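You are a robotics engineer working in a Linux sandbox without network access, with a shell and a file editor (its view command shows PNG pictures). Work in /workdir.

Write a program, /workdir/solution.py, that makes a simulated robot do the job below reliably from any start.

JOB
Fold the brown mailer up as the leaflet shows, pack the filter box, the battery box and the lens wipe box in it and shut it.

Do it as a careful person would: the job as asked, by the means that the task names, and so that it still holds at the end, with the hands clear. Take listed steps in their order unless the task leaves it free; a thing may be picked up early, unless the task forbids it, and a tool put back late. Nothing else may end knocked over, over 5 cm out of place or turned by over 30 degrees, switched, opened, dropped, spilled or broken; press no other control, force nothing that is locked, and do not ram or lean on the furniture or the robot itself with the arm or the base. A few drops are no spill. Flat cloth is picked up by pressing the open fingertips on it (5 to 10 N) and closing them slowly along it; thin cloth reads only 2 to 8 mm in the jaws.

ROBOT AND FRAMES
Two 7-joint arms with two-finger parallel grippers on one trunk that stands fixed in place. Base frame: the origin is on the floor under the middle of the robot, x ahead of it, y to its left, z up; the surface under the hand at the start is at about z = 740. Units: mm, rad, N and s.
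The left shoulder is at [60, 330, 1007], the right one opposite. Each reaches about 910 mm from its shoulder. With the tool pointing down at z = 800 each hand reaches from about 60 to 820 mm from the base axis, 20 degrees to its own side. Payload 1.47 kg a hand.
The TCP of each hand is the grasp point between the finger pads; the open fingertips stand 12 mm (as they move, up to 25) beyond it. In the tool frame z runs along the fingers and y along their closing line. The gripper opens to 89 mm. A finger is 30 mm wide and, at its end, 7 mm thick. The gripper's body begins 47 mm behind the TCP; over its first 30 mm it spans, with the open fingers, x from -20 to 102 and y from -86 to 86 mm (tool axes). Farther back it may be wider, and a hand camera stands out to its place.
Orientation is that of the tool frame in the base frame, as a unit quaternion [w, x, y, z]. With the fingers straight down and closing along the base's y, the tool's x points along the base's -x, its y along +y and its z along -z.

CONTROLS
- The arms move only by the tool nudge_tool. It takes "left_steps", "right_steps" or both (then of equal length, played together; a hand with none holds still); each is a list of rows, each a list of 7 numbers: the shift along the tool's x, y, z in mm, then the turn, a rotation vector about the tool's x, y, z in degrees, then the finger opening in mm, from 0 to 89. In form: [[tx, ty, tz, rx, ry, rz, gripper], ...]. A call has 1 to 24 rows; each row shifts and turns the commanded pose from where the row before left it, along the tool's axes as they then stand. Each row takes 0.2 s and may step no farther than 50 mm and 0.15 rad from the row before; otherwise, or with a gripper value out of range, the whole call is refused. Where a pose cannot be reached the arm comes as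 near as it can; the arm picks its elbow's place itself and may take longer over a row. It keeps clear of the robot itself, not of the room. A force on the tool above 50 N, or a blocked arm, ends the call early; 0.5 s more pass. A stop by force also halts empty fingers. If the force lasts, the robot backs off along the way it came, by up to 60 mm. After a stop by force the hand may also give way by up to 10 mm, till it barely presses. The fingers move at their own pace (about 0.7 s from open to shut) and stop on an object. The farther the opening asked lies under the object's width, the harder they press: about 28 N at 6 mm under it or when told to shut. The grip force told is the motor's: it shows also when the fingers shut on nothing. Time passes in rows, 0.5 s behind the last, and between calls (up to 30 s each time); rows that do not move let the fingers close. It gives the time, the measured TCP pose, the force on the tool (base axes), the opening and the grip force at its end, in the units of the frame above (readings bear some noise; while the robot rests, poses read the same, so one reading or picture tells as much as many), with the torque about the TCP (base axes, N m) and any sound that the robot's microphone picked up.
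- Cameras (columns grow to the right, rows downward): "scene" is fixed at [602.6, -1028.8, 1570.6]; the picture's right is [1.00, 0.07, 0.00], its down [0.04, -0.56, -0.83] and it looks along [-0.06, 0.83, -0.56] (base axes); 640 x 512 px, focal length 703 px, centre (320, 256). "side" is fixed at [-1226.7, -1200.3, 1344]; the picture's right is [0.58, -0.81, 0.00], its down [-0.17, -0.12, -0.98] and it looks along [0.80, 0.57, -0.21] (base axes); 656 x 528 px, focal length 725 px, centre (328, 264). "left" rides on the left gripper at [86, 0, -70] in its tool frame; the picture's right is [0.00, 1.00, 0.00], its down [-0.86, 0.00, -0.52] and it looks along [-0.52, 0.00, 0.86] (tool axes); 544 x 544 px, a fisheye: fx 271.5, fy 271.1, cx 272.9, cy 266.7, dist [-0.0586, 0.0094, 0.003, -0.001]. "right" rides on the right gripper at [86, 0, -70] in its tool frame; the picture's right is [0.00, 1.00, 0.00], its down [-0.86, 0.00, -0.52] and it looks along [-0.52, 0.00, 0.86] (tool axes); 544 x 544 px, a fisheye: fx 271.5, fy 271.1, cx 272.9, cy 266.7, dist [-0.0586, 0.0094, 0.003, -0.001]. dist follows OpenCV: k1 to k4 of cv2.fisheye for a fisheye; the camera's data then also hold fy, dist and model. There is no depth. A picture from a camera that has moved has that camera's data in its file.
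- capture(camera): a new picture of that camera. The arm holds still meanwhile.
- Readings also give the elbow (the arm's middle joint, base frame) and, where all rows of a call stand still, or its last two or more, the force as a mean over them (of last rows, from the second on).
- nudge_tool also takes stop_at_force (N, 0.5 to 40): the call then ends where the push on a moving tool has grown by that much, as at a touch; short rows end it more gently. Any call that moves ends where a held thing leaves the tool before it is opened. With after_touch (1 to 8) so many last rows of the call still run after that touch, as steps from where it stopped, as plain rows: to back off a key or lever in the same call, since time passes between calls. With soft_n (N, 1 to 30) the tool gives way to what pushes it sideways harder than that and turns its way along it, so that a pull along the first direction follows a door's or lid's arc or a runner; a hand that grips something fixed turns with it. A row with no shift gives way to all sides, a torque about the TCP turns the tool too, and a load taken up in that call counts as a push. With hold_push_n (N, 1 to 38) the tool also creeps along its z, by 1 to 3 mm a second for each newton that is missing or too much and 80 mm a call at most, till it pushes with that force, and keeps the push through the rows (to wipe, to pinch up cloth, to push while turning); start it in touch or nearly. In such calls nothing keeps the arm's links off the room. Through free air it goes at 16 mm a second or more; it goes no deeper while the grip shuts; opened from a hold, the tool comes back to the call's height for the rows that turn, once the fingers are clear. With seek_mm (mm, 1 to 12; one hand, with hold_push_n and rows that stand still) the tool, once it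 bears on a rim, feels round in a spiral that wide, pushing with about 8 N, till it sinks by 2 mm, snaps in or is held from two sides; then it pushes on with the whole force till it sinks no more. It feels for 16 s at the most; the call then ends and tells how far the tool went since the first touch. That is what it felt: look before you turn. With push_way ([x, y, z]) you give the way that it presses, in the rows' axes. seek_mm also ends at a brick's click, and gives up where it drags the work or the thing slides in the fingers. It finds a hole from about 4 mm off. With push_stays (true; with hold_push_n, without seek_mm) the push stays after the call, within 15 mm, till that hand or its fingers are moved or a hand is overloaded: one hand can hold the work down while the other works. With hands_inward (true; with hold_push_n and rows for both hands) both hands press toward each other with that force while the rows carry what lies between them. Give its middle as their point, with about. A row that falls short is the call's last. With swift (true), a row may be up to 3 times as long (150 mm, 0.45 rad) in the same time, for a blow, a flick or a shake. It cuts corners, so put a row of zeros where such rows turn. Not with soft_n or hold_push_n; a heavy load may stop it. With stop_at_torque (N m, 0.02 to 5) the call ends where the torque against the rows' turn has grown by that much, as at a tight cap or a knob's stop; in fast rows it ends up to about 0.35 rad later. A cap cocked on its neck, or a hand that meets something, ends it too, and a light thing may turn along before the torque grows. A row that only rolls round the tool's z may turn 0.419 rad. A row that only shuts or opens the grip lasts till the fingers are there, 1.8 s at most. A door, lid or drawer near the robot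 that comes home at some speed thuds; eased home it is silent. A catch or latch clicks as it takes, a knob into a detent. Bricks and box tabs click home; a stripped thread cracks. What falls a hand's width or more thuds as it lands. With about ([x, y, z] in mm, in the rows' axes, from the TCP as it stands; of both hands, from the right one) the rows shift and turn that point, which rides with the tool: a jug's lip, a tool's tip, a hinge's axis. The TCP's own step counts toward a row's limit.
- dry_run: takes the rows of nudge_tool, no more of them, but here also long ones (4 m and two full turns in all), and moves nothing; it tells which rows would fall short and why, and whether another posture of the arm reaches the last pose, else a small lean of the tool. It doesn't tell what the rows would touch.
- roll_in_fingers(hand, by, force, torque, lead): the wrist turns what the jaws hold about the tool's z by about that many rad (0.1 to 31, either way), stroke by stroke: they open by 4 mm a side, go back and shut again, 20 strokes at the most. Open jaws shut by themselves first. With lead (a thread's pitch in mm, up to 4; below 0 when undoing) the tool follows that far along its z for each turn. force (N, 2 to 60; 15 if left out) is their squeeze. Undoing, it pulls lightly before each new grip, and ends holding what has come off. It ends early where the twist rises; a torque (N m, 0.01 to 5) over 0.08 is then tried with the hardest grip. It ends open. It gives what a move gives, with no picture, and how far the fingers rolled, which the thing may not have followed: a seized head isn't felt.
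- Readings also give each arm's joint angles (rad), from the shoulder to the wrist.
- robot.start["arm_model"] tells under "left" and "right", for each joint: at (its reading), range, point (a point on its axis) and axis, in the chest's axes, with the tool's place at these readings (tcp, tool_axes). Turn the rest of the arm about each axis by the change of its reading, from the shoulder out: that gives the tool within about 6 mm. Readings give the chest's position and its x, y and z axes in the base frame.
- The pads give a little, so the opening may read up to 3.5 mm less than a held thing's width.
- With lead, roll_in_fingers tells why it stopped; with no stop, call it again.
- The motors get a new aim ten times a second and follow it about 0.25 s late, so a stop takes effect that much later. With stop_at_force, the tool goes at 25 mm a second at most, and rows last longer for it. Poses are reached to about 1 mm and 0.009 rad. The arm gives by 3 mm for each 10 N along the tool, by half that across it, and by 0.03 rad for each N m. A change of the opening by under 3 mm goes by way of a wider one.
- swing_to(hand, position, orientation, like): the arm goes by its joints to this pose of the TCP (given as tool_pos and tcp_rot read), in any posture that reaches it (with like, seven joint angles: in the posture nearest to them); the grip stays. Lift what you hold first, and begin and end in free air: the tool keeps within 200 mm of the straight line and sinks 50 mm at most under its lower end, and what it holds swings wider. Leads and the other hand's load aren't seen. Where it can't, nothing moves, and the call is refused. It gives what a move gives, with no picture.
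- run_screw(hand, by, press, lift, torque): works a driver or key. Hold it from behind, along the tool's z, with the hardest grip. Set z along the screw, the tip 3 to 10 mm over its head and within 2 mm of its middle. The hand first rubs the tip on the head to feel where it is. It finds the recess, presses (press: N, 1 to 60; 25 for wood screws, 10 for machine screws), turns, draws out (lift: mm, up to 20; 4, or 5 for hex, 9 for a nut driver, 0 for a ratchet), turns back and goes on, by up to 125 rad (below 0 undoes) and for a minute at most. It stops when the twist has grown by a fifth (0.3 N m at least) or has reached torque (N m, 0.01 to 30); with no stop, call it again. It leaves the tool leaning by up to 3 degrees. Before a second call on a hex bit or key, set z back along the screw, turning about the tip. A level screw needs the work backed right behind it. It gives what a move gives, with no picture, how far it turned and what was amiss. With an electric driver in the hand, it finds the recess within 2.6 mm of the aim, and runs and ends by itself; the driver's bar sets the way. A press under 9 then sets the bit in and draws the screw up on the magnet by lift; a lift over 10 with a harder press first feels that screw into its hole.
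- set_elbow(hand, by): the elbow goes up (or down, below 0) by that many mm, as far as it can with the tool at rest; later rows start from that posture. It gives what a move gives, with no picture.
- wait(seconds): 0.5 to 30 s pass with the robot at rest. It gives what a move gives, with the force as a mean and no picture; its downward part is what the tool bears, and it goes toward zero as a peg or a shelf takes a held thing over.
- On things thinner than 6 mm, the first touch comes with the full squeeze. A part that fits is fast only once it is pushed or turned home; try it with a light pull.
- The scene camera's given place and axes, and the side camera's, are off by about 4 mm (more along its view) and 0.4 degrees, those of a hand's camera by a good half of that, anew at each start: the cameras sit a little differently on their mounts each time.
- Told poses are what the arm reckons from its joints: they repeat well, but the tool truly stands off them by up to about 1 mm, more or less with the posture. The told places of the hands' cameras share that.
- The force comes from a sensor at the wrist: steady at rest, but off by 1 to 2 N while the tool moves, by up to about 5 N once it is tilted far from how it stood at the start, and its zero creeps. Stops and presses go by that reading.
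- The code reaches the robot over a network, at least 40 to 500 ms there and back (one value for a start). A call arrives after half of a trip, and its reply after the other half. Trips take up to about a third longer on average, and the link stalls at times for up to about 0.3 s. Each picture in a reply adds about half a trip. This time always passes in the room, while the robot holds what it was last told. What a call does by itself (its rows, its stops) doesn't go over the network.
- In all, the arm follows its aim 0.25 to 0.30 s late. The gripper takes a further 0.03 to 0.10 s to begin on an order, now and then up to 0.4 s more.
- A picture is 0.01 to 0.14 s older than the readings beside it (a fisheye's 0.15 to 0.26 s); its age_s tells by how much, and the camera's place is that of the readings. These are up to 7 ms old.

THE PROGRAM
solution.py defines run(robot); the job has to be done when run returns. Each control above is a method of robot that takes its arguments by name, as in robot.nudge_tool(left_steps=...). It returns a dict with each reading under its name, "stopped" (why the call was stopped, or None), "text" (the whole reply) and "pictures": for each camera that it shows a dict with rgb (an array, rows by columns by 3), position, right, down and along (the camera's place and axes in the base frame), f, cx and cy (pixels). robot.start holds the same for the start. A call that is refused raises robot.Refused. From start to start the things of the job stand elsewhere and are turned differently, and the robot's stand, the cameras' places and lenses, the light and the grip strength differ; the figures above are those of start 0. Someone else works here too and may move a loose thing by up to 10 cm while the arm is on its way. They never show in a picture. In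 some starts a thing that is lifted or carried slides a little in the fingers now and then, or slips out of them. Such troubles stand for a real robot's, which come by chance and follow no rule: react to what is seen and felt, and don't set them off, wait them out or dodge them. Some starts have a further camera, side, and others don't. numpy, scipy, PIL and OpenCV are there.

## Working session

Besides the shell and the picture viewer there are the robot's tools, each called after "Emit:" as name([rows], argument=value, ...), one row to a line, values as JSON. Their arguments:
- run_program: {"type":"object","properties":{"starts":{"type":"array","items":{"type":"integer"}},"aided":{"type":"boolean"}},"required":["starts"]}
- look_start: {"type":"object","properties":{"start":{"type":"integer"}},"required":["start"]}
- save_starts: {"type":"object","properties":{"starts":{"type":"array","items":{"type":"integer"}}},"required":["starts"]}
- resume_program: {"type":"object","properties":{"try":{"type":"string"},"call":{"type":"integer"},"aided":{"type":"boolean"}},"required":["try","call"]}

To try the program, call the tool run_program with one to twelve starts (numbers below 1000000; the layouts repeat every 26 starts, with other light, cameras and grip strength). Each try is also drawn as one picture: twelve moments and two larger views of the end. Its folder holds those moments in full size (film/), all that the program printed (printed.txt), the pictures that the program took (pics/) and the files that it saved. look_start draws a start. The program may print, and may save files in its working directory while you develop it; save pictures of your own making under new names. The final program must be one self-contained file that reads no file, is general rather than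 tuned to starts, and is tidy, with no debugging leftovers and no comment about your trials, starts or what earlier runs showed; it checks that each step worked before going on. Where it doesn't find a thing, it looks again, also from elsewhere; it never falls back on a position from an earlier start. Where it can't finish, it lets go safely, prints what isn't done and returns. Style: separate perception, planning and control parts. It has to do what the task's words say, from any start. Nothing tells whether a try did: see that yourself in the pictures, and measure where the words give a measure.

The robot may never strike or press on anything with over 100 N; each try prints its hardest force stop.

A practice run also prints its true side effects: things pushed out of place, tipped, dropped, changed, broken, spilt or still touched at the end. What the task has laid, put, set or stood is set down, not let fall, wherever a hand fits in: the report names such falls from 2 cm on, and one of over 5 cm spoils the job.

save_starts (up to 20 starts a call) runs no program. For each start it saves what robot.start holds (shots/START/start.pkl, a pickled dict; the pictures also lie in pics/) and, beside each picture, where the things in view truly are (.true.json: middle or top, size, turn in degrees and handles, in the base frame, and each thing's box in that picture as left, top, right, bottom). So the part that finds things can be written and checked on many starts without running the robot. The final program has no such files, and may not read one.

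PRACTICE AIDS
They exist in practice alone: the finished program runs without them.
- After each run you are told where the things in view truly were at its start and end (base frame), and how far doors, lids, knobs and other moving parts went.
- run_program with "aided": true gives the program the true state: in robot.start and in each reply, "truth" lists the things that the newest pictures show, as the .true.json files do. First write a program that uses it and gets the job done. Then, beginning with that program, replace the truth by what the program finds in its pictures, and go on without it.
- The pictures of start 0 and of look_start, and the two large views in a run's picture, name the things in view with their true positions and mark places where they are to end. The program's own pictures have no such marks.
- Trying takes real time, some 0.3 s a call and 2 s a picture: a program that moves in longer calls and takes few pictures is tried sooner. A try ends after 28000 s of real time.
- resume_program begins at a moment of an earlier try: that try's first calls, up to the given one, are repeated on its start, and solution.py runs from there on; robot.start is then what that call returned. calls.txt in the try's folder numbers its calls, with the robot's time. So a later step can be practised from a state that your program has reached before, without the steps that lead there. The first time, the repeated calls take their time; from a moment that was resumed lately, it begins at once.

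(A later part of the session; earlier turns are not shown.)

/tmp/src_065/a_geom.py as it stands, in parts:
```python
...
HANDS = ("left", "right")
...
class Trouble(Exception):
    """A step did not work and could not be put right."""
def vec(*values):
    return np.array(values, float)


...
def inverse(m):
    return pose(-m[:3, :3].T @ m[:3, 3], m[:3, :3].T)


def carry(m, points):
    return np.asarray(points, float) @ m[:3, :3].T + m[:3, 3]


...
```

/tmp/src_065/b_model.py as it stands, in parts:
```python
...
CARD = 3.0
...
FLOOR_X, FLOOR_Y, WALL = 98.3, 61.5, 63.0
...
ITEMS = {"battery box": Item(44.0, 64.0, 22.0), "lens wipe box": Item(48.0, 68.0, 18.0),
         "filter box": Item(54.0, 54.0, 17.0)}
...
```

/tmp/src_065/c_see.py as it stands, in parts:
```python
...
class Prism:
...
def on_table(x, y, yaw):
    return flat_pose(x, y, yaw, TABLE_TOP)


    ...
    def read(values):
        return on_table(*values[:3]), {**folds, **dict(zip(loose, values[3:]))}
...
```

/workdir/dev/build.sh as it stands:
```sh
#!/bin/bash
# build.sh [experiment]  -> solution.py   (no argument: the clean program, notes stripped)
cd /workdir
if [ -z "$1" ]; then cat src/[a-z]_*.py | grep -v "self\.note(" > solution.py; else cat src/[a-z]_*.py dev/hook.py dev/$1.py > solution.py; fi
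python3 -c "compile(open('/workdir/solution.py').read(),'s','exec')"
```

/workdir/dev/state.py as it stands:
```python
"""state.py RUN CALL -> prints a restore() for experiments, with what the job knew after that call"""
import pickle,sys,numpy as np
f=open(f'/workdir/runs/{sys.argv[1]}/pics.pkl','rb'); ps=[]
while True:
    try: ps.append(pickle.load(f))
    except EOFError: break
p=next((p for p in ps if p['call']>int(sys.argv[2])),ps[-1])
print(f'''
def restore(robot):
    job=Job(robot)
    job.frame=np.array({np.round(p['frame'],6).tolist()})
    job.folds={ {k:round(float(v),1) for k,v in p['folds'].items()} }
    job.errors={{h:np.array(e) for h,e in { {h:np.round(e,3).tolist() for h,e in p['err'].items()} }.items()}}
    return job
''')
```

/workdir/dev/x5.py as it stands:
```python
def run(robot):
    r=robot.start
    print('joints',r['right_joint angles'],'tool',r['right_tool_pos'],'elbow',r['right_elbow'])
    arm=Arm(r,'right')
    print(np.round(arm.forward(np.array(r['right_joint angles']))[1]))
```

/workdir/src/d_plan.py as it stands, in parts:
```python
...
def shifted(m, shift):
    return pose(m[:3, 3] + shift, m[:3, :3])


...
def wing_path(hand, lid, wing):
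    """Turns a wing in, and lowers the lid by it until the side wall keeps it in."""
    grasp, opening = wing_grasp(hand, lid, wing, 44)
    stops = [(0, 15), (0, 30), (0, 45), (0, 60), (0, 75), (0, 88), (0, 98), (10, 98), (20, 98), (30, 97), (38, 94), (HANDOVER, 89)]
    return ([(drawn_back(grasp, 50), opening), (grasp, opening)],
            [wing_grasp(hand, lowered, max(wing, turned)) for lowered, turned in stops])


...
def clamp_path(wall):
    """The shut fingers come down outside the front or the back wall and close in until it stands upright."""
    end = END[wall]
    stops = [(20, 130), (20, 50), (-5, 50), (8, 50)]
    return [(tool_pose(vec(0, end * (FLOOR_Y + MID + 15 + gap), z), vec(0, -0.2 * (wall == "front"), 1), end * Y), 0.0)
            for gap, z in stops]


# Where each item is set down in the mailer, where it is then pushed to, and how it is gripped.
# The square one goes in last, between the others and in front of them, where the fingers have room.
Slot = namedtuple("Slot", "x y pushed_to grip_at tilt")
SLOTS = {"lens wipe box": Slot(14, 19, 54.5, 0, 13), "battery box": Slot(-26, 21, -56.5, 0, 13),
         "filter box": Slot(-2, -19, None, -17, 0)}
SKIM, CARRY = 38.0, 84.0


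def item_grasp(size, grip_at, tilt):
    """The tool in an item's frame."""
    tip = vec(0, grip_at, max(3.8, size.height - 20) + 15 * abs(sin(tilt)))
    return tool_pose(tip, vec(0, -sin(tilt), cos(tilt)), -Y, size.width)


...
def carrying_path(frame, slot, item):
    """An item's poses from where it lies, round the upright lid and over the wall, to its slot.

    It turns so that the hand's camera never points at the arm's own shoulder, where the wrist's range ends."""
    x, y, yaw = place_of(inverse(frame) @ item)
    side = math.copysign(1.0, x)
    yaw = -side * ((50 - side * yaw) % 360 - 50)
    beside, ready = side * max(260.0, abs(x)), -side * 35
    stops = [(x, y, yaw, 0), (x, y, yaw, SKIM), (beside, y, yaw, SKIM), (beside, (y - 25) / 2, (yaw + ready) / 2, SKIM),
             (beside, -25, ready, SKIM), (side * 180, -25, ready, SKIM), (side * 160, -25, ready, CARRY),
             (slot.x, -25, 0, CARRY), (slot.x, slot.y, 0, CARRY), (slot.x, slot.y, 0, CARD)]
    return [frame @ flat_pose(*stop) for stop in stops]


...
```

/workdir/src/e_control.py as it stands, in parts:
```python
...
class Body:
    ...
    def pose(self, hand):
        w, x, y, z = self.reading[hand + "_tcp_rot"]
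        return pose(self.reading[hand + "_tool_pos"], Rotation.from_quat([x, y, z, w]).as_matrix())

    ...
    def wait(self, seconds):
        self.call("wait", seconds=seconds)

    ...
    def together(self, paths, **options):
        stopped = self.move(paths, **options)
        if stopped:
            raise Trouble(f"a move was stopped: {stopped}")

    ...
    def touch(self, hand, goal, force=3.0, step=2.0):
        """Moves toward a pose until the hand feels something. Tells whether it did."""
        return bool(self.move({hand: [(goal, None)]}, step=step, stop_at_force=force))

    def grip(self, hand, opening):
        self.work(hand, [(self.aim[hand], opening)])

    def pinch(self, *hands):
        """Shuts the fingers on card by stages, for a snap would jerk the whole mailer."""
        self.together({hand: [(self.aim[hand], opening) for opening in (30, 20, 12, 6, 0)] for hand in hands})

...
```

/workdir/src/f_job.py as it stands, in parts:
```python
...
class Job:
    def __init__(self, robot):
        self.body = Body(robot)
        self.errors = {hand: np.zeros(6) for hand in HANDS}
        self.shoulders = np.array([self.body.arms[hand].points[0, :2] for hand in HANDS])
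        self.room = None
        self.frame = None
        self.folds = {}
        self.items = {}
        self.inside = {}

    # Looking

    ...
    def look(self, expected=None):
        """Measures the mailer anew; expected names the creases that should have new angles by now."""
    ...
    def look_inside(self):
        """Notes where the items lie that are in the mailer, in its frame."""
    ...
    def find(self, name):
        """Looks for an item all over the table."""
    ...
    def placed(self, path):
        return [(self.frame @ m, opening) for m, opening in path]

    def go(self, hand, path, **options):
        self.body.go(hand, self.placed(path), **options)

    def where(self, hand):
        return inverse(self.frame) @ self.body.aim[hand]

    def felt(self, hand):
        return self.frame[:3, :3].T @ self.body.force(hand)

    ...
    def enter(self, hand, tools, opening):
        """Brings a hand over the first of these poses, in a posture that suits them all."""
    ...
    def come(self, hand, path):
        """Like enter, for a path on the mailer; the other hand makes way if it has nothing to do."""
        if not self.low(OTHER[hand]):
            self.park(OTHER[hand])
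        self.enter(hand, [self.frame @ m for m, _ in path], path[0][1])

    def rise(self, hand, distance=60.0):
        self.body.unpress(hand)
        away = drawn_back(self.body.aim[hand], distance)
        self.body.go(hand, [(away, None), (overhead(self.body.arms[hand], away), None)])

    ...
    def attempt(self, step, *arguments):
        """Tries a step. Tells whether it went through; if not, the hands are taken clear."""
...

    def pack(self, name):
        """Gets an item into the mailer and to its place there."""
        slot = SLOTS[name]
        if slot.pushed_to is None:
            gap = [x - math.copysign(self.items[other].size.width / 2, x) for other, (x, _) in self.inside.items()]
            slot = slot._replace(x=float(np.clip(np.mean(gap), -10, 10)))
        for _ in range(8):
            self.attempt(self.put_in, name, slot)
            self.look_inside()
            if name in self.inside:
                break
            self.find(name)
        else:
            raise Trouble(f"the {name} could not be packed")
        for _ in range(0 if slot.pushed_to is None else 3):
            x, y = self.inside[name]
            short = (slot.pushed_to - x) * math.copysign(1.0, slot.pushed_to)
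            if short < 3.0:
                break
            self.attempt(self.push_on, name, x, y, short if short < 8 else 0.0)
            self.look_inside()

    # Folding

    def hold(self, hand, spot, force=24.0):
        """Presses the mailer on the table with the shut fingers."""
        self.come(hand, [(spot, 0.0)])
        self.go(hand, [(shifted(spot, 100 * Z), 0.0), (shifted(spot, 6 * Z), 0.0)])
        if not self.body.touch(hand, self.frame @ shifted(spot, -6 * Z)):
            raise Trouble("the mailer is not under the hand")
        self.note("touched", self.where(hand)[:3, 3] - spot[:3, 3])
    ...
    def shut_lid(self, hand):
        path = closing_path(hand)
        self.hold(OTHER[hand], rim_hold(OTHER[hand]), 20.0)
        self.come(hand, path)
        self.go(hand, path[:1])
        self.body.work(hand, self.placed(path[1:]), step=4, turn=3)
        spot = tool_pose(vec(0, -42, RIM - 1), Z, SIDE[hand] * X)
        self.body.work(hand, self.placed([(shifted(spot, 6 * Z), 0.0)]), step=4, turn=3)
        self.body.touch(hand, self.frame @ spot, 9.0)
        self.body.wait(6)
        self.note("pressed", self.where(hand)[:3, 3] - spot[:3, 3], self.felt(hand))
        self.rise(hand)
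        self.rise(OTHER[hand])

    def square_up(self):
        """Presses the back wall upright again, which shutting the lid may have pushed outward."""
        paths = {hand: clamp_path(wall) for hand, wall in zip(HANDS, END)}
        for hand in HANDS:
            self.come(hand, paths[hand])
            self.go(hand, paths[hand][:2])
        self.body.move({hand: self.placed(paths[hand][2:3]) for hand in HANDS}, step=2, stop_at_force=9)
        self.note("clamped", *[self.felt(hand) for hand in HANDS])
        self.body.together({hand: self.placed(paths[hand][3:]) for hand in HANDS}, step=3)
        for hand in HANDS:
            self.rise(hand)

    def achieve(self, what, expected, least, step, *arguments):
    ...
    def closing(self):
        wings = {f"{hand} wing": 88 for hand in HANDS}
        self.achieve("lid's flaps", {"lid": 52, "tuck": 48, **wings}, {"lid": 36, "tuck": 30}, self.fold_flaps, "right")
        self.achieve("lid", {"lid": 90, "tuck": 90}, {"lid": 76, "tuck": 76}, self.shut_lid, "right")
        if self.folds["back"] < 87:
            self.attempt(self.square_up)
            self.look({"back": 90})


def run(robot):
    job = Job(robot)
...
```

```bash
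cd /workdir && (python3 dev/state.py 069_start22 372; cat <<'EOF'
def rel(job):
    t={x['name']:x for x in job.body.robot.truth}
    m=t['brown mailer']; f=inverse(on_table(*m['centre'][:2],m['yaw']))
    return [carry(f,t[n]['centre'])[:2] for n in ITEMS if n in t]
def run(robot):
    job=restore(robot); body=job.body; self=job
    paths = {hand: wing_path(hand, self.folds["lid"], self.folds.get(f"{hand} wing", 0.0)) for hand in HANDS}
    for hand in HANDS:
        self.enter(hand, [self.frame @ m for m, _ in paths[hand][0] + paths[hand][1]], 44.0)
    body.together({hand: self.placed(paths[hand][0]) for hand in HANDS}, step=25)
    body.pinch(*HANDS)
    job.note('p',*rel(job),*[job.felt(h) for h in HANDS])
    for k in range(12):
        body.together({hand: self.placed(paths[hand][1][k:k+1]) for hand in HANDS}, step=6, turn=4)
        job.note('w%d'%k,rel(job)[-1],*[job.felt(h) for h in HANDS])
    print(open('log.txt').read())
EOF
) > dev/x5.py; dev/build.sh x5; head -20 dev/x5.py | cut -c1-200
```

```text
def restore(robot):
    job=Job(robot)
    job.frame=np.array([[0.026992, 0.999636, 0.0, 507.093617], [-0.999636, 0.026992, 0.0, -27.715567], [0.0, 0.0, 1.0, 740.0], [0.0, 0.0, 0.0, 1.0]])
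    job.folds={'front': 89.1, 'right front ear': 90.0, 'back': 88.2, 'right back ear': 90.0, 'lid': 0.5, 'left front ear': 90.0, 'left back ear': 90.0, 'right outer': 88.2, 'right top': 89.2, 'right i
    job.errors={h:np.array(e) for h,e in {'left': [-0.976, -1.391, 1.029, 0.074, -0.127, 0.407], 'right': [-2.505, 1.753, 1.207, -0.008, -0.081, -0.087]}.items()}
    return job

def rel(job):
    t={x['name']:x for x in job.body.robot.truth}
    m=t['brown mailer']; f=inverse(on_table(*m['centre'][:2],m['yaw']))
    return [carry(f,t[n]['centre'])[:2] for n in ITEMS if n in t]
def run(robot):
    job=restore(robot); body=job.body; self=job
    paths = {hand: wing_path(hand, self.folds["lid"], self.folds.get(f"{hand} wing", 0.0)) for hand in HANDS}
    for hand in HANDS:
        self.enter(hand, [self.frame @ m for m, _ in paths[hand][0] + paths[hand][1]], 44.0)
    body.together({hand: self.placed(paths[hand][0]) for hand in HANDS}, step=25)
    body.pinch(*HANDS)
    job.note('p',*rel(job),*[job.felt(h) for h in HANDS])
```

Emit:
resume_program(try="069_start22", call=372, aided=true)

```text
start 22: the program ran to its end; ended at 1022 s after 16 calls; force stops 0; side effects: spares box right dust is still touched; spares box left dust is still touched; picture: runs/070_start22/film.png
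truly, at the start (base frame, mm): brown mailer middle [568.0, -14.0, 741.0], turned -82.0 degrees; filter box middle [486.0, 288.0, 748.0], turned 83.0 degrees; brown mailer inside top [572.0, -14.0, 743.0], turned -82.0 degrees; battery box middle [477.0, -259.0, 751.0], turned -82.0 degrees; lens wipe box middle [731.0, -308.0, 749.0], turned 173.0 degrees; brown mailer left front ear middle [459.0, 93.0, 741.0], turned to -0.0 degrees (shut 90.0, open 0.0); brown mailer left inner wall middle [539.0, 183.0, 741.0], turned to 0.0 degrees (shut 90.0, open 0.0); brown mailer left wall top middle [544.0, 149.0, 741.0], turned to 0.0 degrees (shut 90.0, open 0.0); brown mailer left outer wall middle [549.0, 114.0, 741.0], turned to 0.0 degrees (shut 90.0, open 0.0); brown mailer right front ear middle [495.0, -149.0, 741.0], turned to -0.0 degrees (shut 90.0, open 0.0); brown mailer front wall middle [476.0, -28.0, 741.0], turned to 0.0 degrees (shut 90.0, open 0.0); brown mailer left back ear middle [641.0, 120.0, 741.0], turned to 0.0 degrees (shut 90.0, open 0.0); brown mailer right wall top middle [592.0, -177.0, 741.0], turned to 0.0 degrees (shut 90.0, open 0.0); brown mailer right inner wall middle [597.0, -211.0, 741.0], turned to 0.0 degrees (shut 90.0, open 0.0); brown mailer right outer wall middle [587.0, -143.0, 741.0], turned to 0.0 degrees (shut 90.0, open 0.0); brown mailer back wall middle [660.0, -1.0, 741.0], turned to -0.0 degrees (shut 90.0, open 0.0)
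truly, at the end (base frame, mm): brown mailer middle [508.0, -28.0, 741.0], turned -89.0 degrees; filter box middle [480.0, -26.0, 751.0], turned 91.0 degrees; brown mailer inside top [512.0, -28.0, 743.0], turned -89.0 degrees; battery box middle [522.0, 31.0, 754.0], turned -88.0 degrees; lens wipe box middle [521.0, -81.0, 752.0], turned 93.0 degrees; brown mailer right lid wing middle [511.0, -116.0, 830.0], turned to 88.7 degrees (shut 90.0, open 0.0); brown mailer left lid wing middle [506.0, 59.0, 830.0], turned to 88.7 degrees (shut 90.0, open 0.0); brown mailer left wall top middle [506.0, 67.0, 805.0], turned to 88.1 degrees (shut 90.0, open 0.0); brown mailer right wall top middle [510.0, -124.0, 805.0], turned to 89.2 degrees (shut 90.0, open 0.0); brown mailer left front ear middle [472.0, 66.0, 772.0], turned to 89.5 degrees (shut 90.0, open 0.0); brown mailer right front ear middle [476.0, -124.0, 772.0], turned to 89.5 degrees (shut 90.0, open 0.0); brown mailer left inner wall middle [506.0, 63.0, 774.0], turned to 91.2 degrees (shut 90.0, open 0.0); brown mailer right inner wall middle [510.0, -120.0, 774.0], turned to 90.1 degrees (shut 90.0, open 0.0); brown mailer left outer wall middle [506.0, 70.0, 773.0], turned to 89.6 degrees (shut 90.0, open 0.0); brown mailer right outer wall middle [511.0, -127.0, 773.0], turned to 89.6 degrees (shut 90.0, open 0.0); brown mailer tuck flap middle [463.0, -29.0, 908.0], turned to -0.0 degrees (shut 90.0, open 0.0)
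truly, parts that move: brown mailer left front ear turns from 90 (shut) to 0 (open) degrees: -0 at the start, -2.3 to 147.7 on the way, 89.5 at the end; brown mailer left inner wall turns from 90 (shut) to 0 (open) degrees: 0 at the start, 0 to 140.2 on the way, 91.2 at the end; brown mailer left wall top turns from 90 (shut) to 0 (open) degrees: 0 at the start, -1.5 to 89.7 on the way, 88.1 at the end; brown mailer left outer wall turns from 90 (shut) to 0 (open) degrees: 0 at the start, -0.1 to 90.5 on the way, 89.6 at the end; brown mailer right front ear turns from 90 (shut) to 0 (open) degrees: -0 at the start, -0.8 to 150.1 on the way, 89.5 at the end; brown mailer front wall turns from 90 (shut) to 0 (open) degrees: 0 at the start, 0 to 136.2 on the way, 89.8 at the end; brown mailer left back ear turns from 90 (shut) to 0 (open) degrees: 0 at the start, -1.3 to 146.2 on the way, 89.5 at the end; brown mailer right wall top turns from 90 (shut) to 0 (open) degrees: 0 at the start, -2.7 to 90.9 on the way, 89.2 at the end
988.2 #0 enter left 0.8 | Lfe=90 Lin=91 Lout=90 Ltop=89 Rfe=90 Rout=90 Rtop=90 bat=526,31,754_y-88 fil=487,-25,751_y92 len=525,-80,752_y93 ~=508,-28,741_y-88
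993.3 #1 enter right 1.3 | Lbe=90
1003.8 #4 p [-58.7  19. ] [52.3 17.1] [ -3.4 -20.9] [-0.3 -0.5  0.3] [-0.7  0.5  1.7] | Rbe=90 bat=525,31,754_y-88 fil=486,-25,751_y91 lid=2 ~=507,-28,741_y-89
1005.3 #5 w0 [ -2.4 -21. ] [-0.6 -0.3  0.4] [-0.  -0.1  0.1] | Lw=15 Rw=15 bat=524,32,755_y-88 fil=485,-25,752_y91 len=523,-80,752_y93 lid=1 ~=506,-27,742_y-89
1006.9 #6 w1 [ -3.4 -20.9] [-0.2 -1.1  0.3] [-0.3  0.1 -0.1] | Lw=30 Rw=29 bat=524,31,755_y-88 len=524,-81,752_y93 ~=506,-28,742_y-89
1008.4 #7 w2 [ -3.4 -20.9] [-0.3 -0.4  0.4] [ 0.3 -0.1 -0.3] | Lw=45 Rw=44 bat=524,31,754_y-88 len=523,-81,752_y93
1010.0 #8 w3 [ -3.4 -20.9] [-0.4 -1.   0.3] [-0.4 -0.1  0.1] | Lw=60 Rw=59 bat=525,31,754_y-89 len=524,-81,752_y93
1011.6 #9 w4 [ -3.4 -21.9] [ 0.1 -0.8  0.3] [-0.1  0.3 -0.2] | Ltop=88 Lw=75 Rin=90 Rw=75 bat=525,32,755_y-88 len=524,-80,752_y93 ~=507,-28,742_y-89
1013.2 #10 w5 [ -2.4 -21. ] [ 0.2 -0.3  0.7] [-0.2 -0.9  0.6] | Lw=88 Rw=87 bat=524,32,754_y-89 len=523,-80,752_y93 ~=506,-27,742_y-89
1014.6 #11 w6 [ -3.4 -21.9] [-0.6 -0.6  0.2] [ 0.7 -0.6  0.3] | Lw=98 Rw=97 bat=524,32,754_y-88 fil=484,-25,752_y91 ~=506,-28,742_y-89
1016.2 #12 w7 [ -3.4 -22.9] [ 0.1 -0.6 -0.1] [0.  0.4 2.6] | Rw=98 fil=483,-25,752_y91 lid=11
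1017.8 #13 w8 [ -3.4 -23.9] [-0.9 -0.2  0.1] [0.8 1.3 2.8] | Rtop=89 bat=526,31,754_y-89 fil=485,-25,752_y91 len=524,-81,752_y93 lid=18 ~=509,-28,742_y-89
1019.4 #14 w9 [ -2.5 -26. ] [-0.2 -0.2  0.1] [0.3 0.7 4.6] | Lw=97 Rw=97 bat=525,32,754_y-88 fil=483,-25,752_y91 len=523,-80,752_y93 lid=28 ~=509,-27,742_y-89
1020.8 #15 w10 [ -3.5 -25.9] [-0.6 -0.1 -0.2] [-0.1  1.2  5.1] | Lw=94 Rw=94 bat=523,31,754_y-88 fil=482,-25,752_y91 len=522,-81,752_y93 ~=508,-28,742_y-89
1022.1 #16 w11 [ -2.5 -28. ] [ 0.5 -0.6 -0.3] [-0.4  0.1  6.1] | Lw=89 Rw=89 bat=522,31,754_y-88 fil=480,-26,751_y91 len=521,-81,752_y93 ~=508,-28,741_y-89
```

```bash
cd /workdir && (python3 dev/state.py 069_start22 372; cat <<'EOF'
def rel(job):
    t={x['name']:x for x in job.body.robot.truth}
    m=t['brown mailer']; f=inverse(on_table(*m['centre'][:2],m['yaw']))
    return carry(f,t['filter box']['centre'])[:2], m['centre'][2]-740, m['tilt']*1.0
def run(robot):
    job=restore(robot); body=job.body; self=job
    paths = {hand: wing_path(hand, self.folds["lid"], self.folds.get(f"{hand} wing", 0.0)) for hand in HANDS}
    for hand in HANDS:
        self.enter(hand, [self.frame @ m for m, _ in paths[hand][0] + paths[hand][1]], 44.0)
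    body.together({hand: self.placed(paths[hand][0]) for hand in HANDS}, step=25)
    body.pinch(*HANDS)
    out=[]
    def say(t): out.append('%s t=%.1f %s %s'%(t,body.reading['time'],rel(job),[np.round(job.felt(h),1) for h in HANDS]))
    def sh(p,d): return [(shifted(m,d),o) for m,o in p]
    body.together({hand: self.placed(paths[hand][1][:7]) for hand in HANDS}, step=6, turn=4); say('turned')
    for d,step,turn in ((vec(0,0,0),12,8),(vec(0,0,-1.5),6,4),(vec(0,0,1.5),6,4)):
        body.together({hand: self.placed(sh(paths[hand][1][7:11],d)) for hand in HANDS}, step=step, turn=turn); say('down %s'%d)
        body.wait(4); say('waited')
        body.together({hand: self.placed(sh(paths[hand][1][6:10][::-1],d)) for hand in HANDS}, step=step, turn=turn); say('up')
    print('\n'.join(out))
EOF
) > dev/x5.py; dev/build.sh x5
```

```text
(no output)
```

Emit:
resume_program(try="069_start22", call=372, aided=true)

```text
start 22: the program ran to its end; ended at 1045 s after 15 calls; force stops 0; side effects: spares box right dust is still touched; spares box left dust is still touched; picture: runs/071_start22/film.png
truly, at the start (base frame, mm): brown mailer middle [568.0, -14.0, 741.0], turned -82.0 degrees; filter box middle [486.0, 288.0, 748.0], turned 83.0 degrees; brown mailer inside top [572.0, -14.0, 743.0], turned -82.0 degrees; battery box middle [477.0, -259.0, 751.0], turned -82.0 degrees; lens wipe box middle [731.0, -308.0, 749.0], turned 173.0 degrees; brown mailer left front ear middle [459.0, 93.0, 741.0], turned to -0.0 degrees (shut 90.0, open 0.0); brown mailer left inner wall middle [539.0, 183.0, 741.0], turned to 0.0 degrees (shut 90.0, open 0.0); brown mailer left wall top middle [544.0, 149.0, 741.0], turned to 0.0 degrees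 (shut 90.0, open 0.0); brown mailer left outer wall middle [549.0, 114.0, 741.0], turned to 0.0 degrees (shut 90.0, open 0.0); brown mailer right front ear middle [495.0, -149.0, 741.0], turned to -0.0 degrees (shut 90.0, open 0.0); brown mailer front wall middle [476.0, -28.0, 741.0], turned to 0.0 degrees (shut 90.0, open 0.0); brown mailer left back ear middle [641.0, 120.0, 741.0], turned to 0.0 degrees (shut 90.0, open 0.0); brown mailer right wall top middle [592.0, -177.0, 741.0], turned to 0.0 degrees (shut 90.0, open 0.0); brown mailer right inner wall middle [597.0, -211.0, 741.0], turned to 0.0 degrees (shut 90.0, open 0.0); brown mailer right outer wall middle [587.0, -143.0, 741.0], turned to 0.0 degrees (shut 90.0, open 0.0); brown mailer back wall middle [660.0, -1.0, 741.0], turned to -0.0 degrees (shut 90.0, open 0.0)
truly, at the end (base frame, mm): brown mailer middle [505.0, -30.0, 751.0], turned -88.0 degrees; filter box middle [475.0, -28.0, 764.0], turned 92.0 degrees; brown mailer inside top [509.0, -30.0, 752.0], turned -88.0 degrees; battery box middle [520.0, 30.0, 761.0], turned -88.0 degrees; lens wipe box middle [521.0, -83.0, 760.0], turned 94.0 degrees; brown mailer left lid wing middle [543.0, 56.0, 867.0], turned to 97.2 degrees (shut 90.0, open 0.0); brown mailer right lid wing middle [550.0, -111.0, 868.0], turned to 98.9 degrees (shut 90.0, open 0.0); brown mailer tuck flap middle [568.0, -27.0, 955.0], turned to -0.0 degrees (shut 90.0, open 0.0); brown mailer lid middle [570.0, -27.0, 867.0], turned to 6.2 degrees (shut 90.0, open 0.0); brown mailer right wall top middle [515.0, -125.0, 814.0], turned to 89.1 degrees (shut 90.0, open 0.0); brown mailer left wall top middle [508.0, 66.0, 813.0], turned to 88.0 degrees (shut 90.0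, open 0.0); brown mailer right inner wall middle [512.0, -121.0, 783.0], turned to 90.3 degrees (shut 90.0, open 0.0); brown mailer left inner wall middle [505.0, 62.0, 783.0], turned to 91.4 degrees (shut 90.0, open 0.0); brown mailer right outer wall middle [512.0, -128.0, 782.0], turned to 89.6 degrees (shut 90.0, open 0.0); brown mailer left outer wall middle [504.0, 69.0, 782.0], turned to 89.6 degrees (shut 90.0, open 0.0); brown mailer back wall middle [569.0, -27.0, 776.0], turned to 91.2 degrees (shut 90.0, open 0.0)
truly, parts that move: brown mailer left front ear turns from 90 (shut) to 0 (open) degrees: -0 at the start, -0 to -0 on the way, -0 at the end; brown mailer left inner wall turns from 90 (shut) to 0 (open) degrees: 0 at the start, 0 to 91.4 on the way, 91.4 at the end; brown mailer left wall top turns from 90 (shut) to 0 (open) degrees: 0 at the start, 0 to 88.5 on the way, 88 at the end; brown mailer left outer wall turns from 90 (shut) to 0 (open) degrees: 0 at the start, 0 to 89.6 on the way, 89.6 at the end; brown mailer right front ear turns from 90 (shut) to 0 (open) degrees: -0 at the start, -0 to -0 on the way, -0 at the end; brown mailer front wall turns from 90 (shut) to 0 (open) degrees: 0 at the start, 0 to 89.8 on the way, 89.8 at the end; brown mailer left back ear turns from 90 (shut) to 0 (open) degrees: 0 at the start, 0 to 89.6 on the way, 89.6 at the end; brown mailer right wall top turns from 90 (shut) to 0 (open) degrees: 0 at the start, 0 to 89.6 on the way, 89.1 at the end
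turned t=1010.3 (array([ -3.8, -21.9]), 2.0, 0.0) [array([-0.9, -0.3,  0.2]), array([ 1.3, -0.8,  0.4])]
down [0. 0. 0.] t=1012.7 (array([ -4. , -28.9]), 2.0, 0.0) [array([-1.7,  1.2,  1.5]), array([ 1. , -0.7,  2. ])]
waited t=1017.4 (array([ -4. , -28.9]), 1.0, 0.0) [array([-1.9,  0.1,  3.1]), array([ 1.3, -0.7,  1.6])]
up t=1020.0 (array([ -3.8, -23.9]), 9.0, 6.0) [array([-1.6, -0.8,  0.2]), array([ 1.4, -0.9,  0.1])]
down [ 0.   0.  -1.5] t=1023.8 (array([ -3. , -28.9]), 1.0, 0.0) [array([-0.5,  0.7,  1.6]), array([ 1.2, -0.6,  2.3])]
waited t=1028.5 (array([ -3. , -28.9]), 2.0, 0.0) [array([-0.4,  0.8,  2.4]), array([ 1.6, -0.6,  2.1])]
up t=1032.2 (array([ -3. , -27.9]), 4.0, 2.0) [array([-2. , -0.7,  0.8]), array([ 1.5, -0.4,  1.5])]
down [0.  0.  1.5] t=1036.0 (array([ -3.1, -30.9]), 4.0, 2.0) [array([-2.5,  0.8,  1.9]), array([ 2.2, -0.4,  1.7])]
waited t=1040.8 (array([ -4.1, -30.9]), 4.0, 2.0) [array([-2. , -0.2,  1.2]), array([ 2. , -0.2,  1.8])]
up t=1044.5 (array([ -3. , -29.9]), 11.0, 6.0) [array([-1.9, -0.9,  0.2]), array([ 1.6, -0.2,  0.3])]
```

```bash
cd /workdir && python3 - <<'EOF'
s=open('dev/x5.py').read()
s=s.replace("((vec(0,0,0),12,8),(vec(0,0,-1.5),6,4),(vec(0,0,1.5),6,4))","((vec(0,0,0),1.5,1),(vec(0,0,-4),6,4))")
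s=s.replace("        body.wait(4); say('waited')\n","")
s=s.replace("[6:10][::-1],d)) for hand in HANDS}, step=step, turn=turn)","[6:10][::-1],d)) for hand in HANDS}, step=12, turn=8)")
open('dev/x5.py','w').write(s)
EOF
dev/build.sh x5
```

```text
(no output)
```

Emit:
resume_program(try="069_start22", call=372, aided=true)

```text
start 22: the program ran to its end; ended at 1033 s after 12 calls; force stops 0; side effects: spares box right dust is still touched; spares box left dust is still touched; picture: runs/072_start22/film.png
truly, at the start (base frame, mm): brown mailer middle [568.0, -14.0, 741.0], turned -82.0 degrees; filter box middle [486.0, 288.0, 748.0], turned 83.0 degrees; brown mailer inside top [572.0, -14.0, 743.0], turned -82.0 degrees; battery box middle [477.0, -259.0, 751.0], turned -82.0 degrees; lens wipe box middle [731.0, -308.0, 749.0], turned 173.0 degrees; brown mailer left front ear middle [459.0, 93.0, 741.0], turned to -0.0 degrees (shut 90.0, open 0.0); brown mailer left inner wall middle [539.0, 183.0, 741.0], turned to 0.0 degrees (shut 90.0, open 0.0); brown mailer left wall top middle [544.0, 149.0, 741.0], turned to 0.0 degrees (shut 90.0, open 0.0); brown mailer left outer wall middle [549.0, 114.0, 741.0], turned to 0.0 degrees (shut 90.0, open 0.0); brown mailer right front ear middle [495.0, -149.0, 741.0], turned to -0.0 degrees (shut 90.0, open 0.0); brown mailer front wall middle [476.0, -28.0, 741.0], turned to 0.0 degrees (shut 90.0, open 0.0); brown mailer left back ear middle [641.0, 120.0, 741.0], turned to 0.0 degrees (shut 90.0, open 0.0); brown mailer right wall top middle [592.0, -177.0, 741.0], turned to 0.0 degrees (shut 90.0, open 0.0); brown mailer right inner wall middle [597.0, -211.0, 741.0],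 turned to 0.0 degrees (shut 90.0, open 0.0); brown mailer right outer wall middle [587.0, -143.0, 741.0], turned to 0.0 degrees (shut 90.0, open 0.0); brown mailer back wall middle [660.0, -1.0, 741.0], turned to -0.0 degrees (shut 90.0, open 0.0)
truly, at the end (base frame, mm): brown mailer middle [512.0, -27.0, 742.0], turned -89.0 degrees; filter box middle [485.0, -25.0, 753.0], turned 91.0 degrees; brown mailer inside top [516.0, -27.0, 744.0], turned -89.0 degrees; battery box middle [530.0, 32.0, 755.0], turned -89.0 degrees; lens wipe box middle [527.0, -80.0, 753.0], turned 92.0 degrees; brown mailer right lid wing middle [548.0, -110.0, 864.0], turned to 97.0 degrees (shut 90.0, open 0.0); brown mailer left lid wing middle [545.0, 58.0, 864.0], turned to 97.6 degrees (shut 90.0, open 0.0); brown mailer tuck flap middle [565.0, -26.0, 952.0], turned to -0.0 degrees (shut 90.0, open 0.0); brown mailer lid middle [570.0, -26.0, 864.0], turned to 2.6 degrees (shut 90.0, open 0.0); brown mailer right wall top middle [515.0, -122.0, 806.0], turned to 89.4 degrees (shut 90.0, open 0.0); brown mailer left wall top middle [511.0, 68.0, 805.0], turned to 88.3 degrees (shut 90.0, open 0.0); brown mailer right inner wall middle [514.0, -118.0, 775.0], turned to 89.9 degrees (shut 90.0, open 0.0); brown mailer left inner wall middle [511.0, 64.0, 775.0], turned to 91.0 degrees (shut 90.0, open 0.0); brown mailer right outer wall middle [514.0, -125.0, 774.0], turned to 89.6 degrees (shut 90.0, open 0.0); brown mailer left outer wall middle [511.0, 72.0, 774.0], turned to 89.6 degrees (shut 90.0, open 0.0); brown mailer back wall middle [573.0, -26.0, 773.0], turned to 91.2 degrees (shut 90.0, open 0.0)
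truly, parts that move: brown mailer left front ear turns from 90 (shut) to 0 (open) degrees: -0 at the start, -0 to -0 on the way, -0 at the end; brown mailer left inner wall turns from 90 (shut) to 0 (open) degrees: 0 at the start, 0 to 91 on the way, 91 at the end; brown mailer left wall top turns from 90 (shut) to 0 (open) degrees: 0 at the start, 0 to 88.5 on the way, 88.3 at the end; brown mailer left outer wall turns from 90 (shut) to 0 (open) degrees: 0 at the start, 0 to 89.6 on the way, 89.6 at the end; brown mailer right front ear turns from 90 (shut) to 0 (open) degrees: -0 at the start, -0 to -0 on the way, -0 at the end; brown mailer front wall turns from 90 (shut) to 0 (open) degrees: 0 at the start, 0 to 89.8 on the way, 89.8 at the end; brown mailer left back ear turns from 90 (shut) to 0 (open) degrees: 0 at the start, 0 to 89.6 on the way, 89.6 at the end; brown mailer right wall top turns from 90 (shut) to 0 (open) degrees: 0 at the start, 0 to 89.6 on the way, 89.4 at the end
turned t=1010.8 (array([ -3.4, -21.9]), 2.0, 0.0) [array([-0.2, -1. ,  0.1]), array([ 0.3, -0.2,  0.1])]
down [0. 0. 0.] t=1023.8 (array([ -3.5, -28.9]), 1.0, 0.0) [array([ 0.9, -0.9,  1.7]), array([-0.2,  0.7,  2.1])]
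up t=1026.9 (array([ -3.4, -24.9]), 8.0, 5.0) [array([-1.7, -0.8,  0.2]), array([ 2.1, -0.5,  0.4])]
down [ 0.  0. -4.] t=1030.7 (array([ -3.5, -29.9]), 1.0, 0.0) [array([-0.1,  0.3,  2.3]), array([ 0.1, -0.7,  4.4])]
up t=1033.2 (array([ -2.5, -27. ]), 2.0, 1.0) [array([ 0.5, -0.8,  2. ]), array([ 0.7, -0.3,  0.9])]
```

```bash
cd /workdir && for s in 78 79; do echo "== $s"; grep -n "hover\|gripped\|set down\|TROUBLE\|inside\|##" runs/069_start$s/log.txt | cut -c1-190; done; grep -B3 -A3 "##\|refused" runs/069_*/log.txt | cut -c1-170
```

```text
== 78
1:   ## elbow 1 swing_to 374.9 [415.6, 204.0, 1019.1]
6: 33.1 #12 hover battery box 3.2 0.5 80.7 |
7: 40.3 #15 gripped 44.0 | bat=498,-263,752_y1
8: 45.8 #17 set down [ 0.9 -2.   0.1] 44.0 | bat=496,-438,751_y50
10: 59.4 #23 hover lens wipe box 1.5 0.2 78.3 |
11: 65.9 #26 gripped 47.6 | len=636,-229,749_y22
12: 71.7 #28 set down [-0.2  1.3  0.2] 47.6 | len=643,-443,749_y51
153:990.6 #363 hover lens wipe box 1.1 0.0 78.3 |
154:997.1 #366 gripped 47.2 | len=643,-442,749_y50
156:   !! TROUBLE a move was stopped: stopped in row 12 (right hand): the held thing left the tool; the commanded pose is now the measured one
160:1036.4 #382 hover lens wipe box 1.4 1.1 78.0 |
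161:1042.9 #385 gripped 47.2 |
162:1053.5 #388 set down [ 0.3 -0.5 -0.2] 47.2 | len=502,-39,752_y96
166:1080.6 #401 inside lens wipe box 53.7 19.8 82.8 18.0 |
168:1094.6 #405 hover battery box 3.2 1.2 80.5 |
169:1102.4 #408 gripped 44.0 |
171:   !! TROUBLE a move was stopped: stopped in row 16 (right hand): the held thing left the tool; the commanded pose is now the measured one
174:1126.9 #417 inside lens wipe box 53.8 19.7 73.7 18.0 |
176:1148.8 #425 hover battery box 2.4 0.6 77.9 |
177:1155.8 #428 gripped 44.0 | bat=498,-386,751_y-124
178:1165.6 #431 set down [ 2.6  0.6 -0.2] 44.0 | bat=501,2,754_y-84 ~=483,-27,741_y-84
182:1193.1 #444 inside battery box -59.2 21.0 100.0 22.0 |
183:1193.1 #444 inside lens wipe box 53.4 19.8 74.5 18.0 |
185:1210.8 #448 hover filter box 1.3 0.3 81.4 |
186:1217.3 #451 gripped 54.0 | fil=544,368,748_y161
187:1226.6 #454 set down [ 0.2 -0.8 22. ] 54.0 | fil=463,-25,760_y97_t20
190:1244.0 #462 inside battery box -59.5 20.9 96.3 22.0 |
191:1244.0 #462 inside lens wipe box 53.6 20.0 67.1 18.0 |
192:1244.0 #462 inside filter box -3.6 -23.4 68.6 17.0 |
== 79
5: 35.9 #12 hover battery box 3.6 0.1 80.5 |
6: 42.6 #15 gripped 44.0 | bat=653,-289,751_y57
8:   !! TROUBLE a move was stopped: stopped in row 8 (right hand): the held thing left the tool; the commanded pose is now the measured one
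10: 57.5 #21 hover lens wipe box 1.8 0.0 78.0 |
11: 63.7 #24 gripped 47.5 | len=495,-236,749_y-75
12: 69.3 #26 set down [-1.8 -0.9  0.7] 47.5 | len=496,-438,749_y-130
17:110.6 #42 hover battery box 1.2 0.3 80.5 |
18:116.7 #45 gripped 44.0 |
19:121.7 #47 set down [-0.5 -0.5  0.5] 44.0 | bat=652,-429,751_y50
133:865.9 #329 hover lens wipe box 1.4 0.3 77.8 |
134:872.0 #332 gripped 47.5 | len=497,-437,749_y-130
135:881.7 #335 set down [ 1.7  0.9 -0.2] 47.5 | len=515,-37,752_y-88
139:908.2 #348 inside lens wipe box 52.6 22.1 78.5 18.0 |
141:923.9 #352 hover battery box 1.0 0.7 80.7 |
142:930.6 #355 gripped 44.0 | bat=654,-428,751_y49
143:941.8 #358 set down [1.1 1.  3.8] 44.0 | bat=512,3,755_y92_t1
147:968.0 #371 inside battery box -59.3 22.6 98.5 22.0 |
148:968.0 #371 inside lens wipe box 52.4 22.4 82.4 18.0 |
150:982.5 #375 hover filter box 0.7 0.2 89.5 |
151:988.6 #378 gripped 54.0 | fil=418,334,749_y-179
152:1000.9 #381 set down [-0.8 -0.1  0.2] 54.0 | fil=471,-21,752_y3
155:1018.1 #389 inside battery box -59.5 22.7 93.1 22.0 |
156:1018.1 #389 inside lens wipe box 52.1 22.4 81.1 18.0 |
157:1018.1 #389 inside filter box -5.1 -21.0 67.8 17.0 |
runs/069_start21/log.txt:   ## elbow 1 swing_to 459.2 [455.6, 338.4, 1032.4]
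runs/069_start21/log.txt- 16.4 #8 survey 248.0 [-1.4 -0.1  1.   0.  -0.3 -0.1] [-0.9  0.7 -0.5  0.1 -0.1 -0.3] | bat=601,-195,751_y-2 fil=457,471,748_y-65 len=341,-225,74
runs/069_start21/log.txt-      seen [ 411.5  175.3 -130.7]
runs/069_start21/log.txt- 16.4 #8 arrange [495. -20. -90.] 16 battery box lens wipe box |
--
runs/069_start78/log.txt:   ## elbow 1 swing_to 374.9 [415.6, 204.0, 1019.1]
runs/069_start78/log.txt- 16.4 #8 survey 348.0 [-0.2 -1.5  6.9  0.2 -0.   0.2] [-0.  -3.1  3.4  0.1 -0.1  0.1] | bat=497,-263,751_y1 fil=543,368,748_y162 len=636,-229,749
runs/069_start78/log.txt-      seen [541.5  39.2  57.7]
runs/069_start78/log.txt- 16.4 #8 arrange [495. -20. -90.] 40 battery box lens wipe box |
--
runs/069_start87/log.txt-776.9 #296 load 9.9 [-3.   2.6 35.3] 38.5 | Lin=94 Ltop=87
runs/069_start87/log.txt-778.0 #297 load 9.9 [-1.9  1.7 38.9] 38.0 | Lin=92 Ltop=88
runs/069_start87/log.txt-781.7 #298 pressed 2 [-1.2 -1.2 40.5] | Lin=91 Ltop=90
runs/069_start87/log.txt:   !! TROUBLE swing_to was refused: it found no way there; nothing moved
runs/069_start87/log.txt-808.1 #309 look | Ltop=89
runs/069_start87/log.txt-      seen [496.9 -26.4 -88.5] f=89 Rfe=90 b=88 Rbe=90 lid=1 Lfe=90 Lbe=90 Rout=88 Rtop=90 Rin=90 Lout=89 Ltop=90 Lin=90
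runs/069_start87/log.txt-816.2 #310 enter right 0.8 |
```

```bash
cd /workdir && python3 - <<'EOF'
p='src/d_plan.py'; s=open(p).read()
s=s.replace('''    stops = [(20, 130), (20, 50), (-5, 50), (8, 50)]
''','''    stops = [(20, 130), (20, 50), (-5, 50), (8, 50), (20, 130), (20, 260)]
''')
s=s.replace('''# The square one goes in last, between the others and in front of them, where the fingers have room.
''','''# The square one goes in last, between the others, held by its front end, where the fingers have room.
''')
s=s.replace('''"filter box": Slot(-2, -19, None, -17, 0)}
SKIM, CARRY = 38.0, 84.0
''','''"filter box": Slot(-2, -11, None, -22, 0)}
SKIM, CARRY = 38.0, 84.0


def slot_between(slot, neighbours):
    """The slot fitted to the items (size, x, y) on either side: as far from the tuck flap as the fingers can go."""
    sides = [x - math.copysign(size.width / 2, x) for size, x, _ in neighbours]
    front = min(y - size.length / 2 for size, _, y in neighbours)
    return slot._replace(x=float(np.clip(np.mean(sides), -10, 10)), y=float(np.clip(front - 18 - slot.grip_at, -16, -6)))
''')
s=s.replace('''             (slot.x, -25, 0, CARRY), (slot.x, slot.y, 0, CARRY), (slot.x, slot.y, 0, CARD)]''','''             (slot.x, slot.y, 0, CARRY), (slot.x, slot.y, 0, CARD)]''')
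s+='''

def drawing_path(slot, size, x):
    """The fingers take an item that lies at the front wall by its front end, and slide it toward the lid."""
    def at(y, z):
        return pose((x, y, z)) @ item_grasp(size, 0, 0)
    front, back, opening = 19 - FLOOR_Y, slot.y + slot.grip_at, size.width + 14
    return [(at(front, 2 * CARRY), opening), (at(front, CARD + 30), opening)], at(front, CARD), [(at(back, CARD), None)]
'''
open(p,'w').write(s)
p='src/f_job.py'; s=open(p).read()
old=s[s.index('    def pack(self, name):'):s.index('    # Folding')]
new='''    def draw_back(self, name, slot, x):
        body, hand, size = self.body, "right", self.items[name].size
        over, beside, draw = drawing_path(slot, size, x)
        self.come(hand, over + draw)
        self.go(hand, over)
        if body.touch(hand, self.frame @ beside, 4.0, 5.0):
            raise Trouble("a finger came down on something in the mailer")
        body.grip(hand, size.width - 6)
        self.go(hand, draw, step=3)
        body.grip(hand, size.width + 9)
        self.rise(hand, 110)

    def pack(self, name):
        """Gets an item into the mailer and to its place there."""
        slot = SLOTS[name]
        if slot.pushed_to is None:
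            slot = slot_between(slot, [(self.items[other].size, x, y) for other, (x, y) in self.inside.items()])
        for _ in range(8):
            self.attempt(self.put_in, name, slot)
            self.look_inside()
            if name in self.inside:
                break
            self.find(name)
        else:
            raise Trouble(f"the {name} could not be packed")
        for _ in range(3):
            x, y = self.inside[name]
            short = 0.0 if slot.pushed_to is None else (slot.pushed_to - x) * math.copysign(1.0, slot.pushed_to)
            if short > 3.0:
                self.attempt(self.push_on, name, x, y, short if short < 8 else 0.0)
            elif slot.pushed_to is None and y < slot.y - 4:
                self.attempt(self.draw_back, name, slot, x)
            else:
                break
            self.look_inside()

'''
s=s.replace(old,new)
s=s.replace('''        self.body.wait(6)
        self.note("pressed", self.where(hand)[:3, 3] - spot[:3, 3], self.felt(hand))
''','''        self.body.wait(6)
        self.lid_gap = self.where(hand)[2, 3] - spot[2, 3]
        self.note("pressed", self.where(hand)[:3, 3] - spot[:3, 3], self.felt(hand))
''')
s=s.replace('''        self.inside = {}
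''','''        self.inside = {}
        self.lid_gap = math.inf
''')
s=s.replace('''        self.body.together({hand: self.placed(paths[hand][3:]) for hand in HANDS}, step=3)
        for hand in HANDS:
            self.rise(hand)
''','''        self.body.together({hand: self.placed(paths[hand][3:4]) for hand in HANDS}, step=3)
        self.body.together({hand: self.placed(paths[hand][4:]) for hand in HANDS})
''')
s=s.replace('''            self.look({"back": 90})
''','''            self.look({"back": 90})
        if self.lid_gap > 6:
            raise Trouble("the lid does not go all the way down")
''')
open(p,'w').write(s)
EOF
(python3 dev/state.py 069_start78 462; cat <<'EOF'
def run(robot):
    job=restore(robot); job.look_inside(); name='filter box'
    slot=slot_between(SLOTS[name],[(job.items[o].size,x,y) for o,(x,y) in job.inside.items() if o!=name]); print(slot)
    for _ in range(3):
        x,y=job.inside[name]
        if y>=slot.y-4: break
        job.attempt(job.draw_back,name,slot,x); job.look_inside()
    job.closing()
    print(''.join(l for l in open('log.txt') if 'inside fil' in l or '!!' in l or '>>' in l or 'pressed' in l or 'clamped' in l))
EOF
) > dev/x5.py; dev/build.sh x5
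```

```text
(no output)
```

Emit:
resume_program(try="069_start78", call=462, aided=true)

```text
start 78: the program ran to its end; ended at 1440 s after 77 calls; force stops 0; side effects: none; picture: runs/073_start78/film.png
truly, at the start (base frame, mm): brown mailer middle [542.0, 38.0, 741.0], turned 58.0 degrees; filter box middle [543.0, 368.0, 748.0], turned 162.0 degrees; brown mailer inside top [539.0, 40.0, 743.0], turned 58.0 degrees; battery box middle [497.0, -263.0, 751.0], turned 1.0 degrees; lens wipe box middle [636.0, -229.0, 749.0], turned 21.0 degrees; brown mailer left inner wall middle [435.0, -130.0, 741.0], turned to 0.0 degrees (shut 90.0, open 0.0); brown mailer left wall top middle [454.0, -101.0, 741.0], turned to 0.0 degrees (shut 90.0, open 0.0); brown mailer left outer wall middle [472.0, -72.0, 741.0], turned to 0.0 degrees (shut 90.0, open 0.0); brown mailer right lid wing middle [445.0, 230.0, 741.0], turned to 0.0 degrees (shut 90.0, open 0.0); brown mailer lid middle [386.0, 137.0, 741.0], turned to -0.0 degrees (shut 90.0, open 0.0); brown mailer left front ear middle [554.0, -115.0, 741.0], turned to -0.0 degrees (shut 90.0, open 0.0); brown mailer tuck flap middle [312.0, 184.0, 741.0], turned to -0.0 degrees (shut 90.0, open 0.0); brown mailer left back ear middle [399.0, -16.0, 741.0], turned to 0.0 degrees (shut 90.0, open 0.0); brown mailer right back ear middle [530.0, 190.0, 741.0], turned to 0.0 degrees (shut 90.0, open 0.0); brown mailer back wall middle [463.0, 88.0, 741.0], turned to -0.0 degrees (shut 90.0, open 0.0); brown mailer left lid wing middle [326.0, 44.0, 741.0], turned to 0.0 degrees (shut 90.0, open 0.0)
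truly, at the end (base frame, mm): brown mailer middle [490.0, -29.0, 741.0], turned -82.0 degrees; filter box middle [466.0, -28.0, 751.0], turned 99.0 degrees; brown mailer inside top [494.0, -29.0, 743.0], turned -82.0 degrees; battery box middle [496.0, 32.0, 754.0], turned -82.0 degrees; lens wipe box middle [512.0, -83.0, 752.0], turned 105.0 degrees; brown mailer left wall top middle [477.0, 65.0, 805.0], turned to 88.2 degrees (shut 90.0, open 0.0); brown mailer right wall top middle [503.0, -124.0, 805.0], turned to 83.2 degrees (shut 90.0, open 0.0); brown mailer left front ear middle [440.0, 60.0, 774.0], turned to 89.5 degrees (shut 90.0, open 0.0); brown mailer right front ear middle [467.0, -129.0, 774.0], turned to 89.5 degrees (shut 90.0, open 0.0); brown mailer left lid wing middle [478.0, 58.0, 781.0], turned to 87.9 degrees (shut 90.0, open 0.0); brown mailer lid middle [491.0, -29.0, 804.0], turned to 89.7 degrees (shut 90.0, open 0.0); brown mailer left outer wall middle [476.0, 68.0, 773.0], turned to 89.6 degrees (shut 90.0, open 0.0); brown mailer left inner wall middle [477.0, 62.0, 774.0], turned to 92.2 degrees (shut 90.0, open 0.0); brown mailer right lid wing middle [502.0, -116.0, 781.0], turned to 88.5 degrees (shut 90.0, open 0.0); brown mailer right inner wall middle [502.0, -120.0, 774.0], turned to 96.6 degrees (shut 90.0, open 0.0); brown mailer tuck flap middle [431.0, -38.0, 775.0], turned to 89.5 degrees (shut 90.0, open 0.0)
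truly, parts that move: brown mailer left inner wall turns from 90 (shut) to 0 (open) degrees: 0 at the start, 0 to 138 on the way, 92.2 at the end; brown mailer left wall top turns from 90 (shut) to 0 (open) degrees: 0 at the start, -2.4 to 91 on the way, 88.2 at the end; brown mailer left outer wall turns from 90 (shut) to 0 (open) degrees: 0 at the start, 0 to 90.4 on the way, 89.6 at the end; brown mailer right lid wing turns from 90 (shut) to 0 (open) degrees: 0 at the start, -0.7 to 88.8 on the way, 88.5 at the end; brown mailer lid turns from 90 (shut) to 0 (open) degrees: -0 at the start, -0.3 to 89.7 on the way, 89.7 at the end; brown mailer left front ear turns from 90 (shut) to 0 (open) degrees: -0 at the start, -2.1 to 145.2 on the way, 89.5 at the end; brown mailer tuck flap turns from 90 (shut) to 0 (open) degrees: -0 at the start, -1.1 to 104.3 on the way, 89.5 at the end; brown mailer left back ear turns from 90 (shut) to 0 (open) degrees: 0 at the start, -1.2 to 141.9 on the way, 89.6 at the end
Slot(x=-4.017586879977323, y=-10.423636559841611, pushed_to=None, grip_at=-22, tilt=0)
1244.6 #2 inside filter box -4.0 -23.8 69.4 17.0 |
1282.8 #15 inside filter box -3.1 -13.4 76.4 17.0 |
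1427.7 #69 pressed [-0. -0.  0.] [0.8 0.  1.8] | Lin=92 Rtop=83 Rw=89 bat=496,32,754_y-82 fil=465,-28,751_y99 len=512,-82,752_y105 lid=90 tuck=90 ~=490,-29,741_y-82
```

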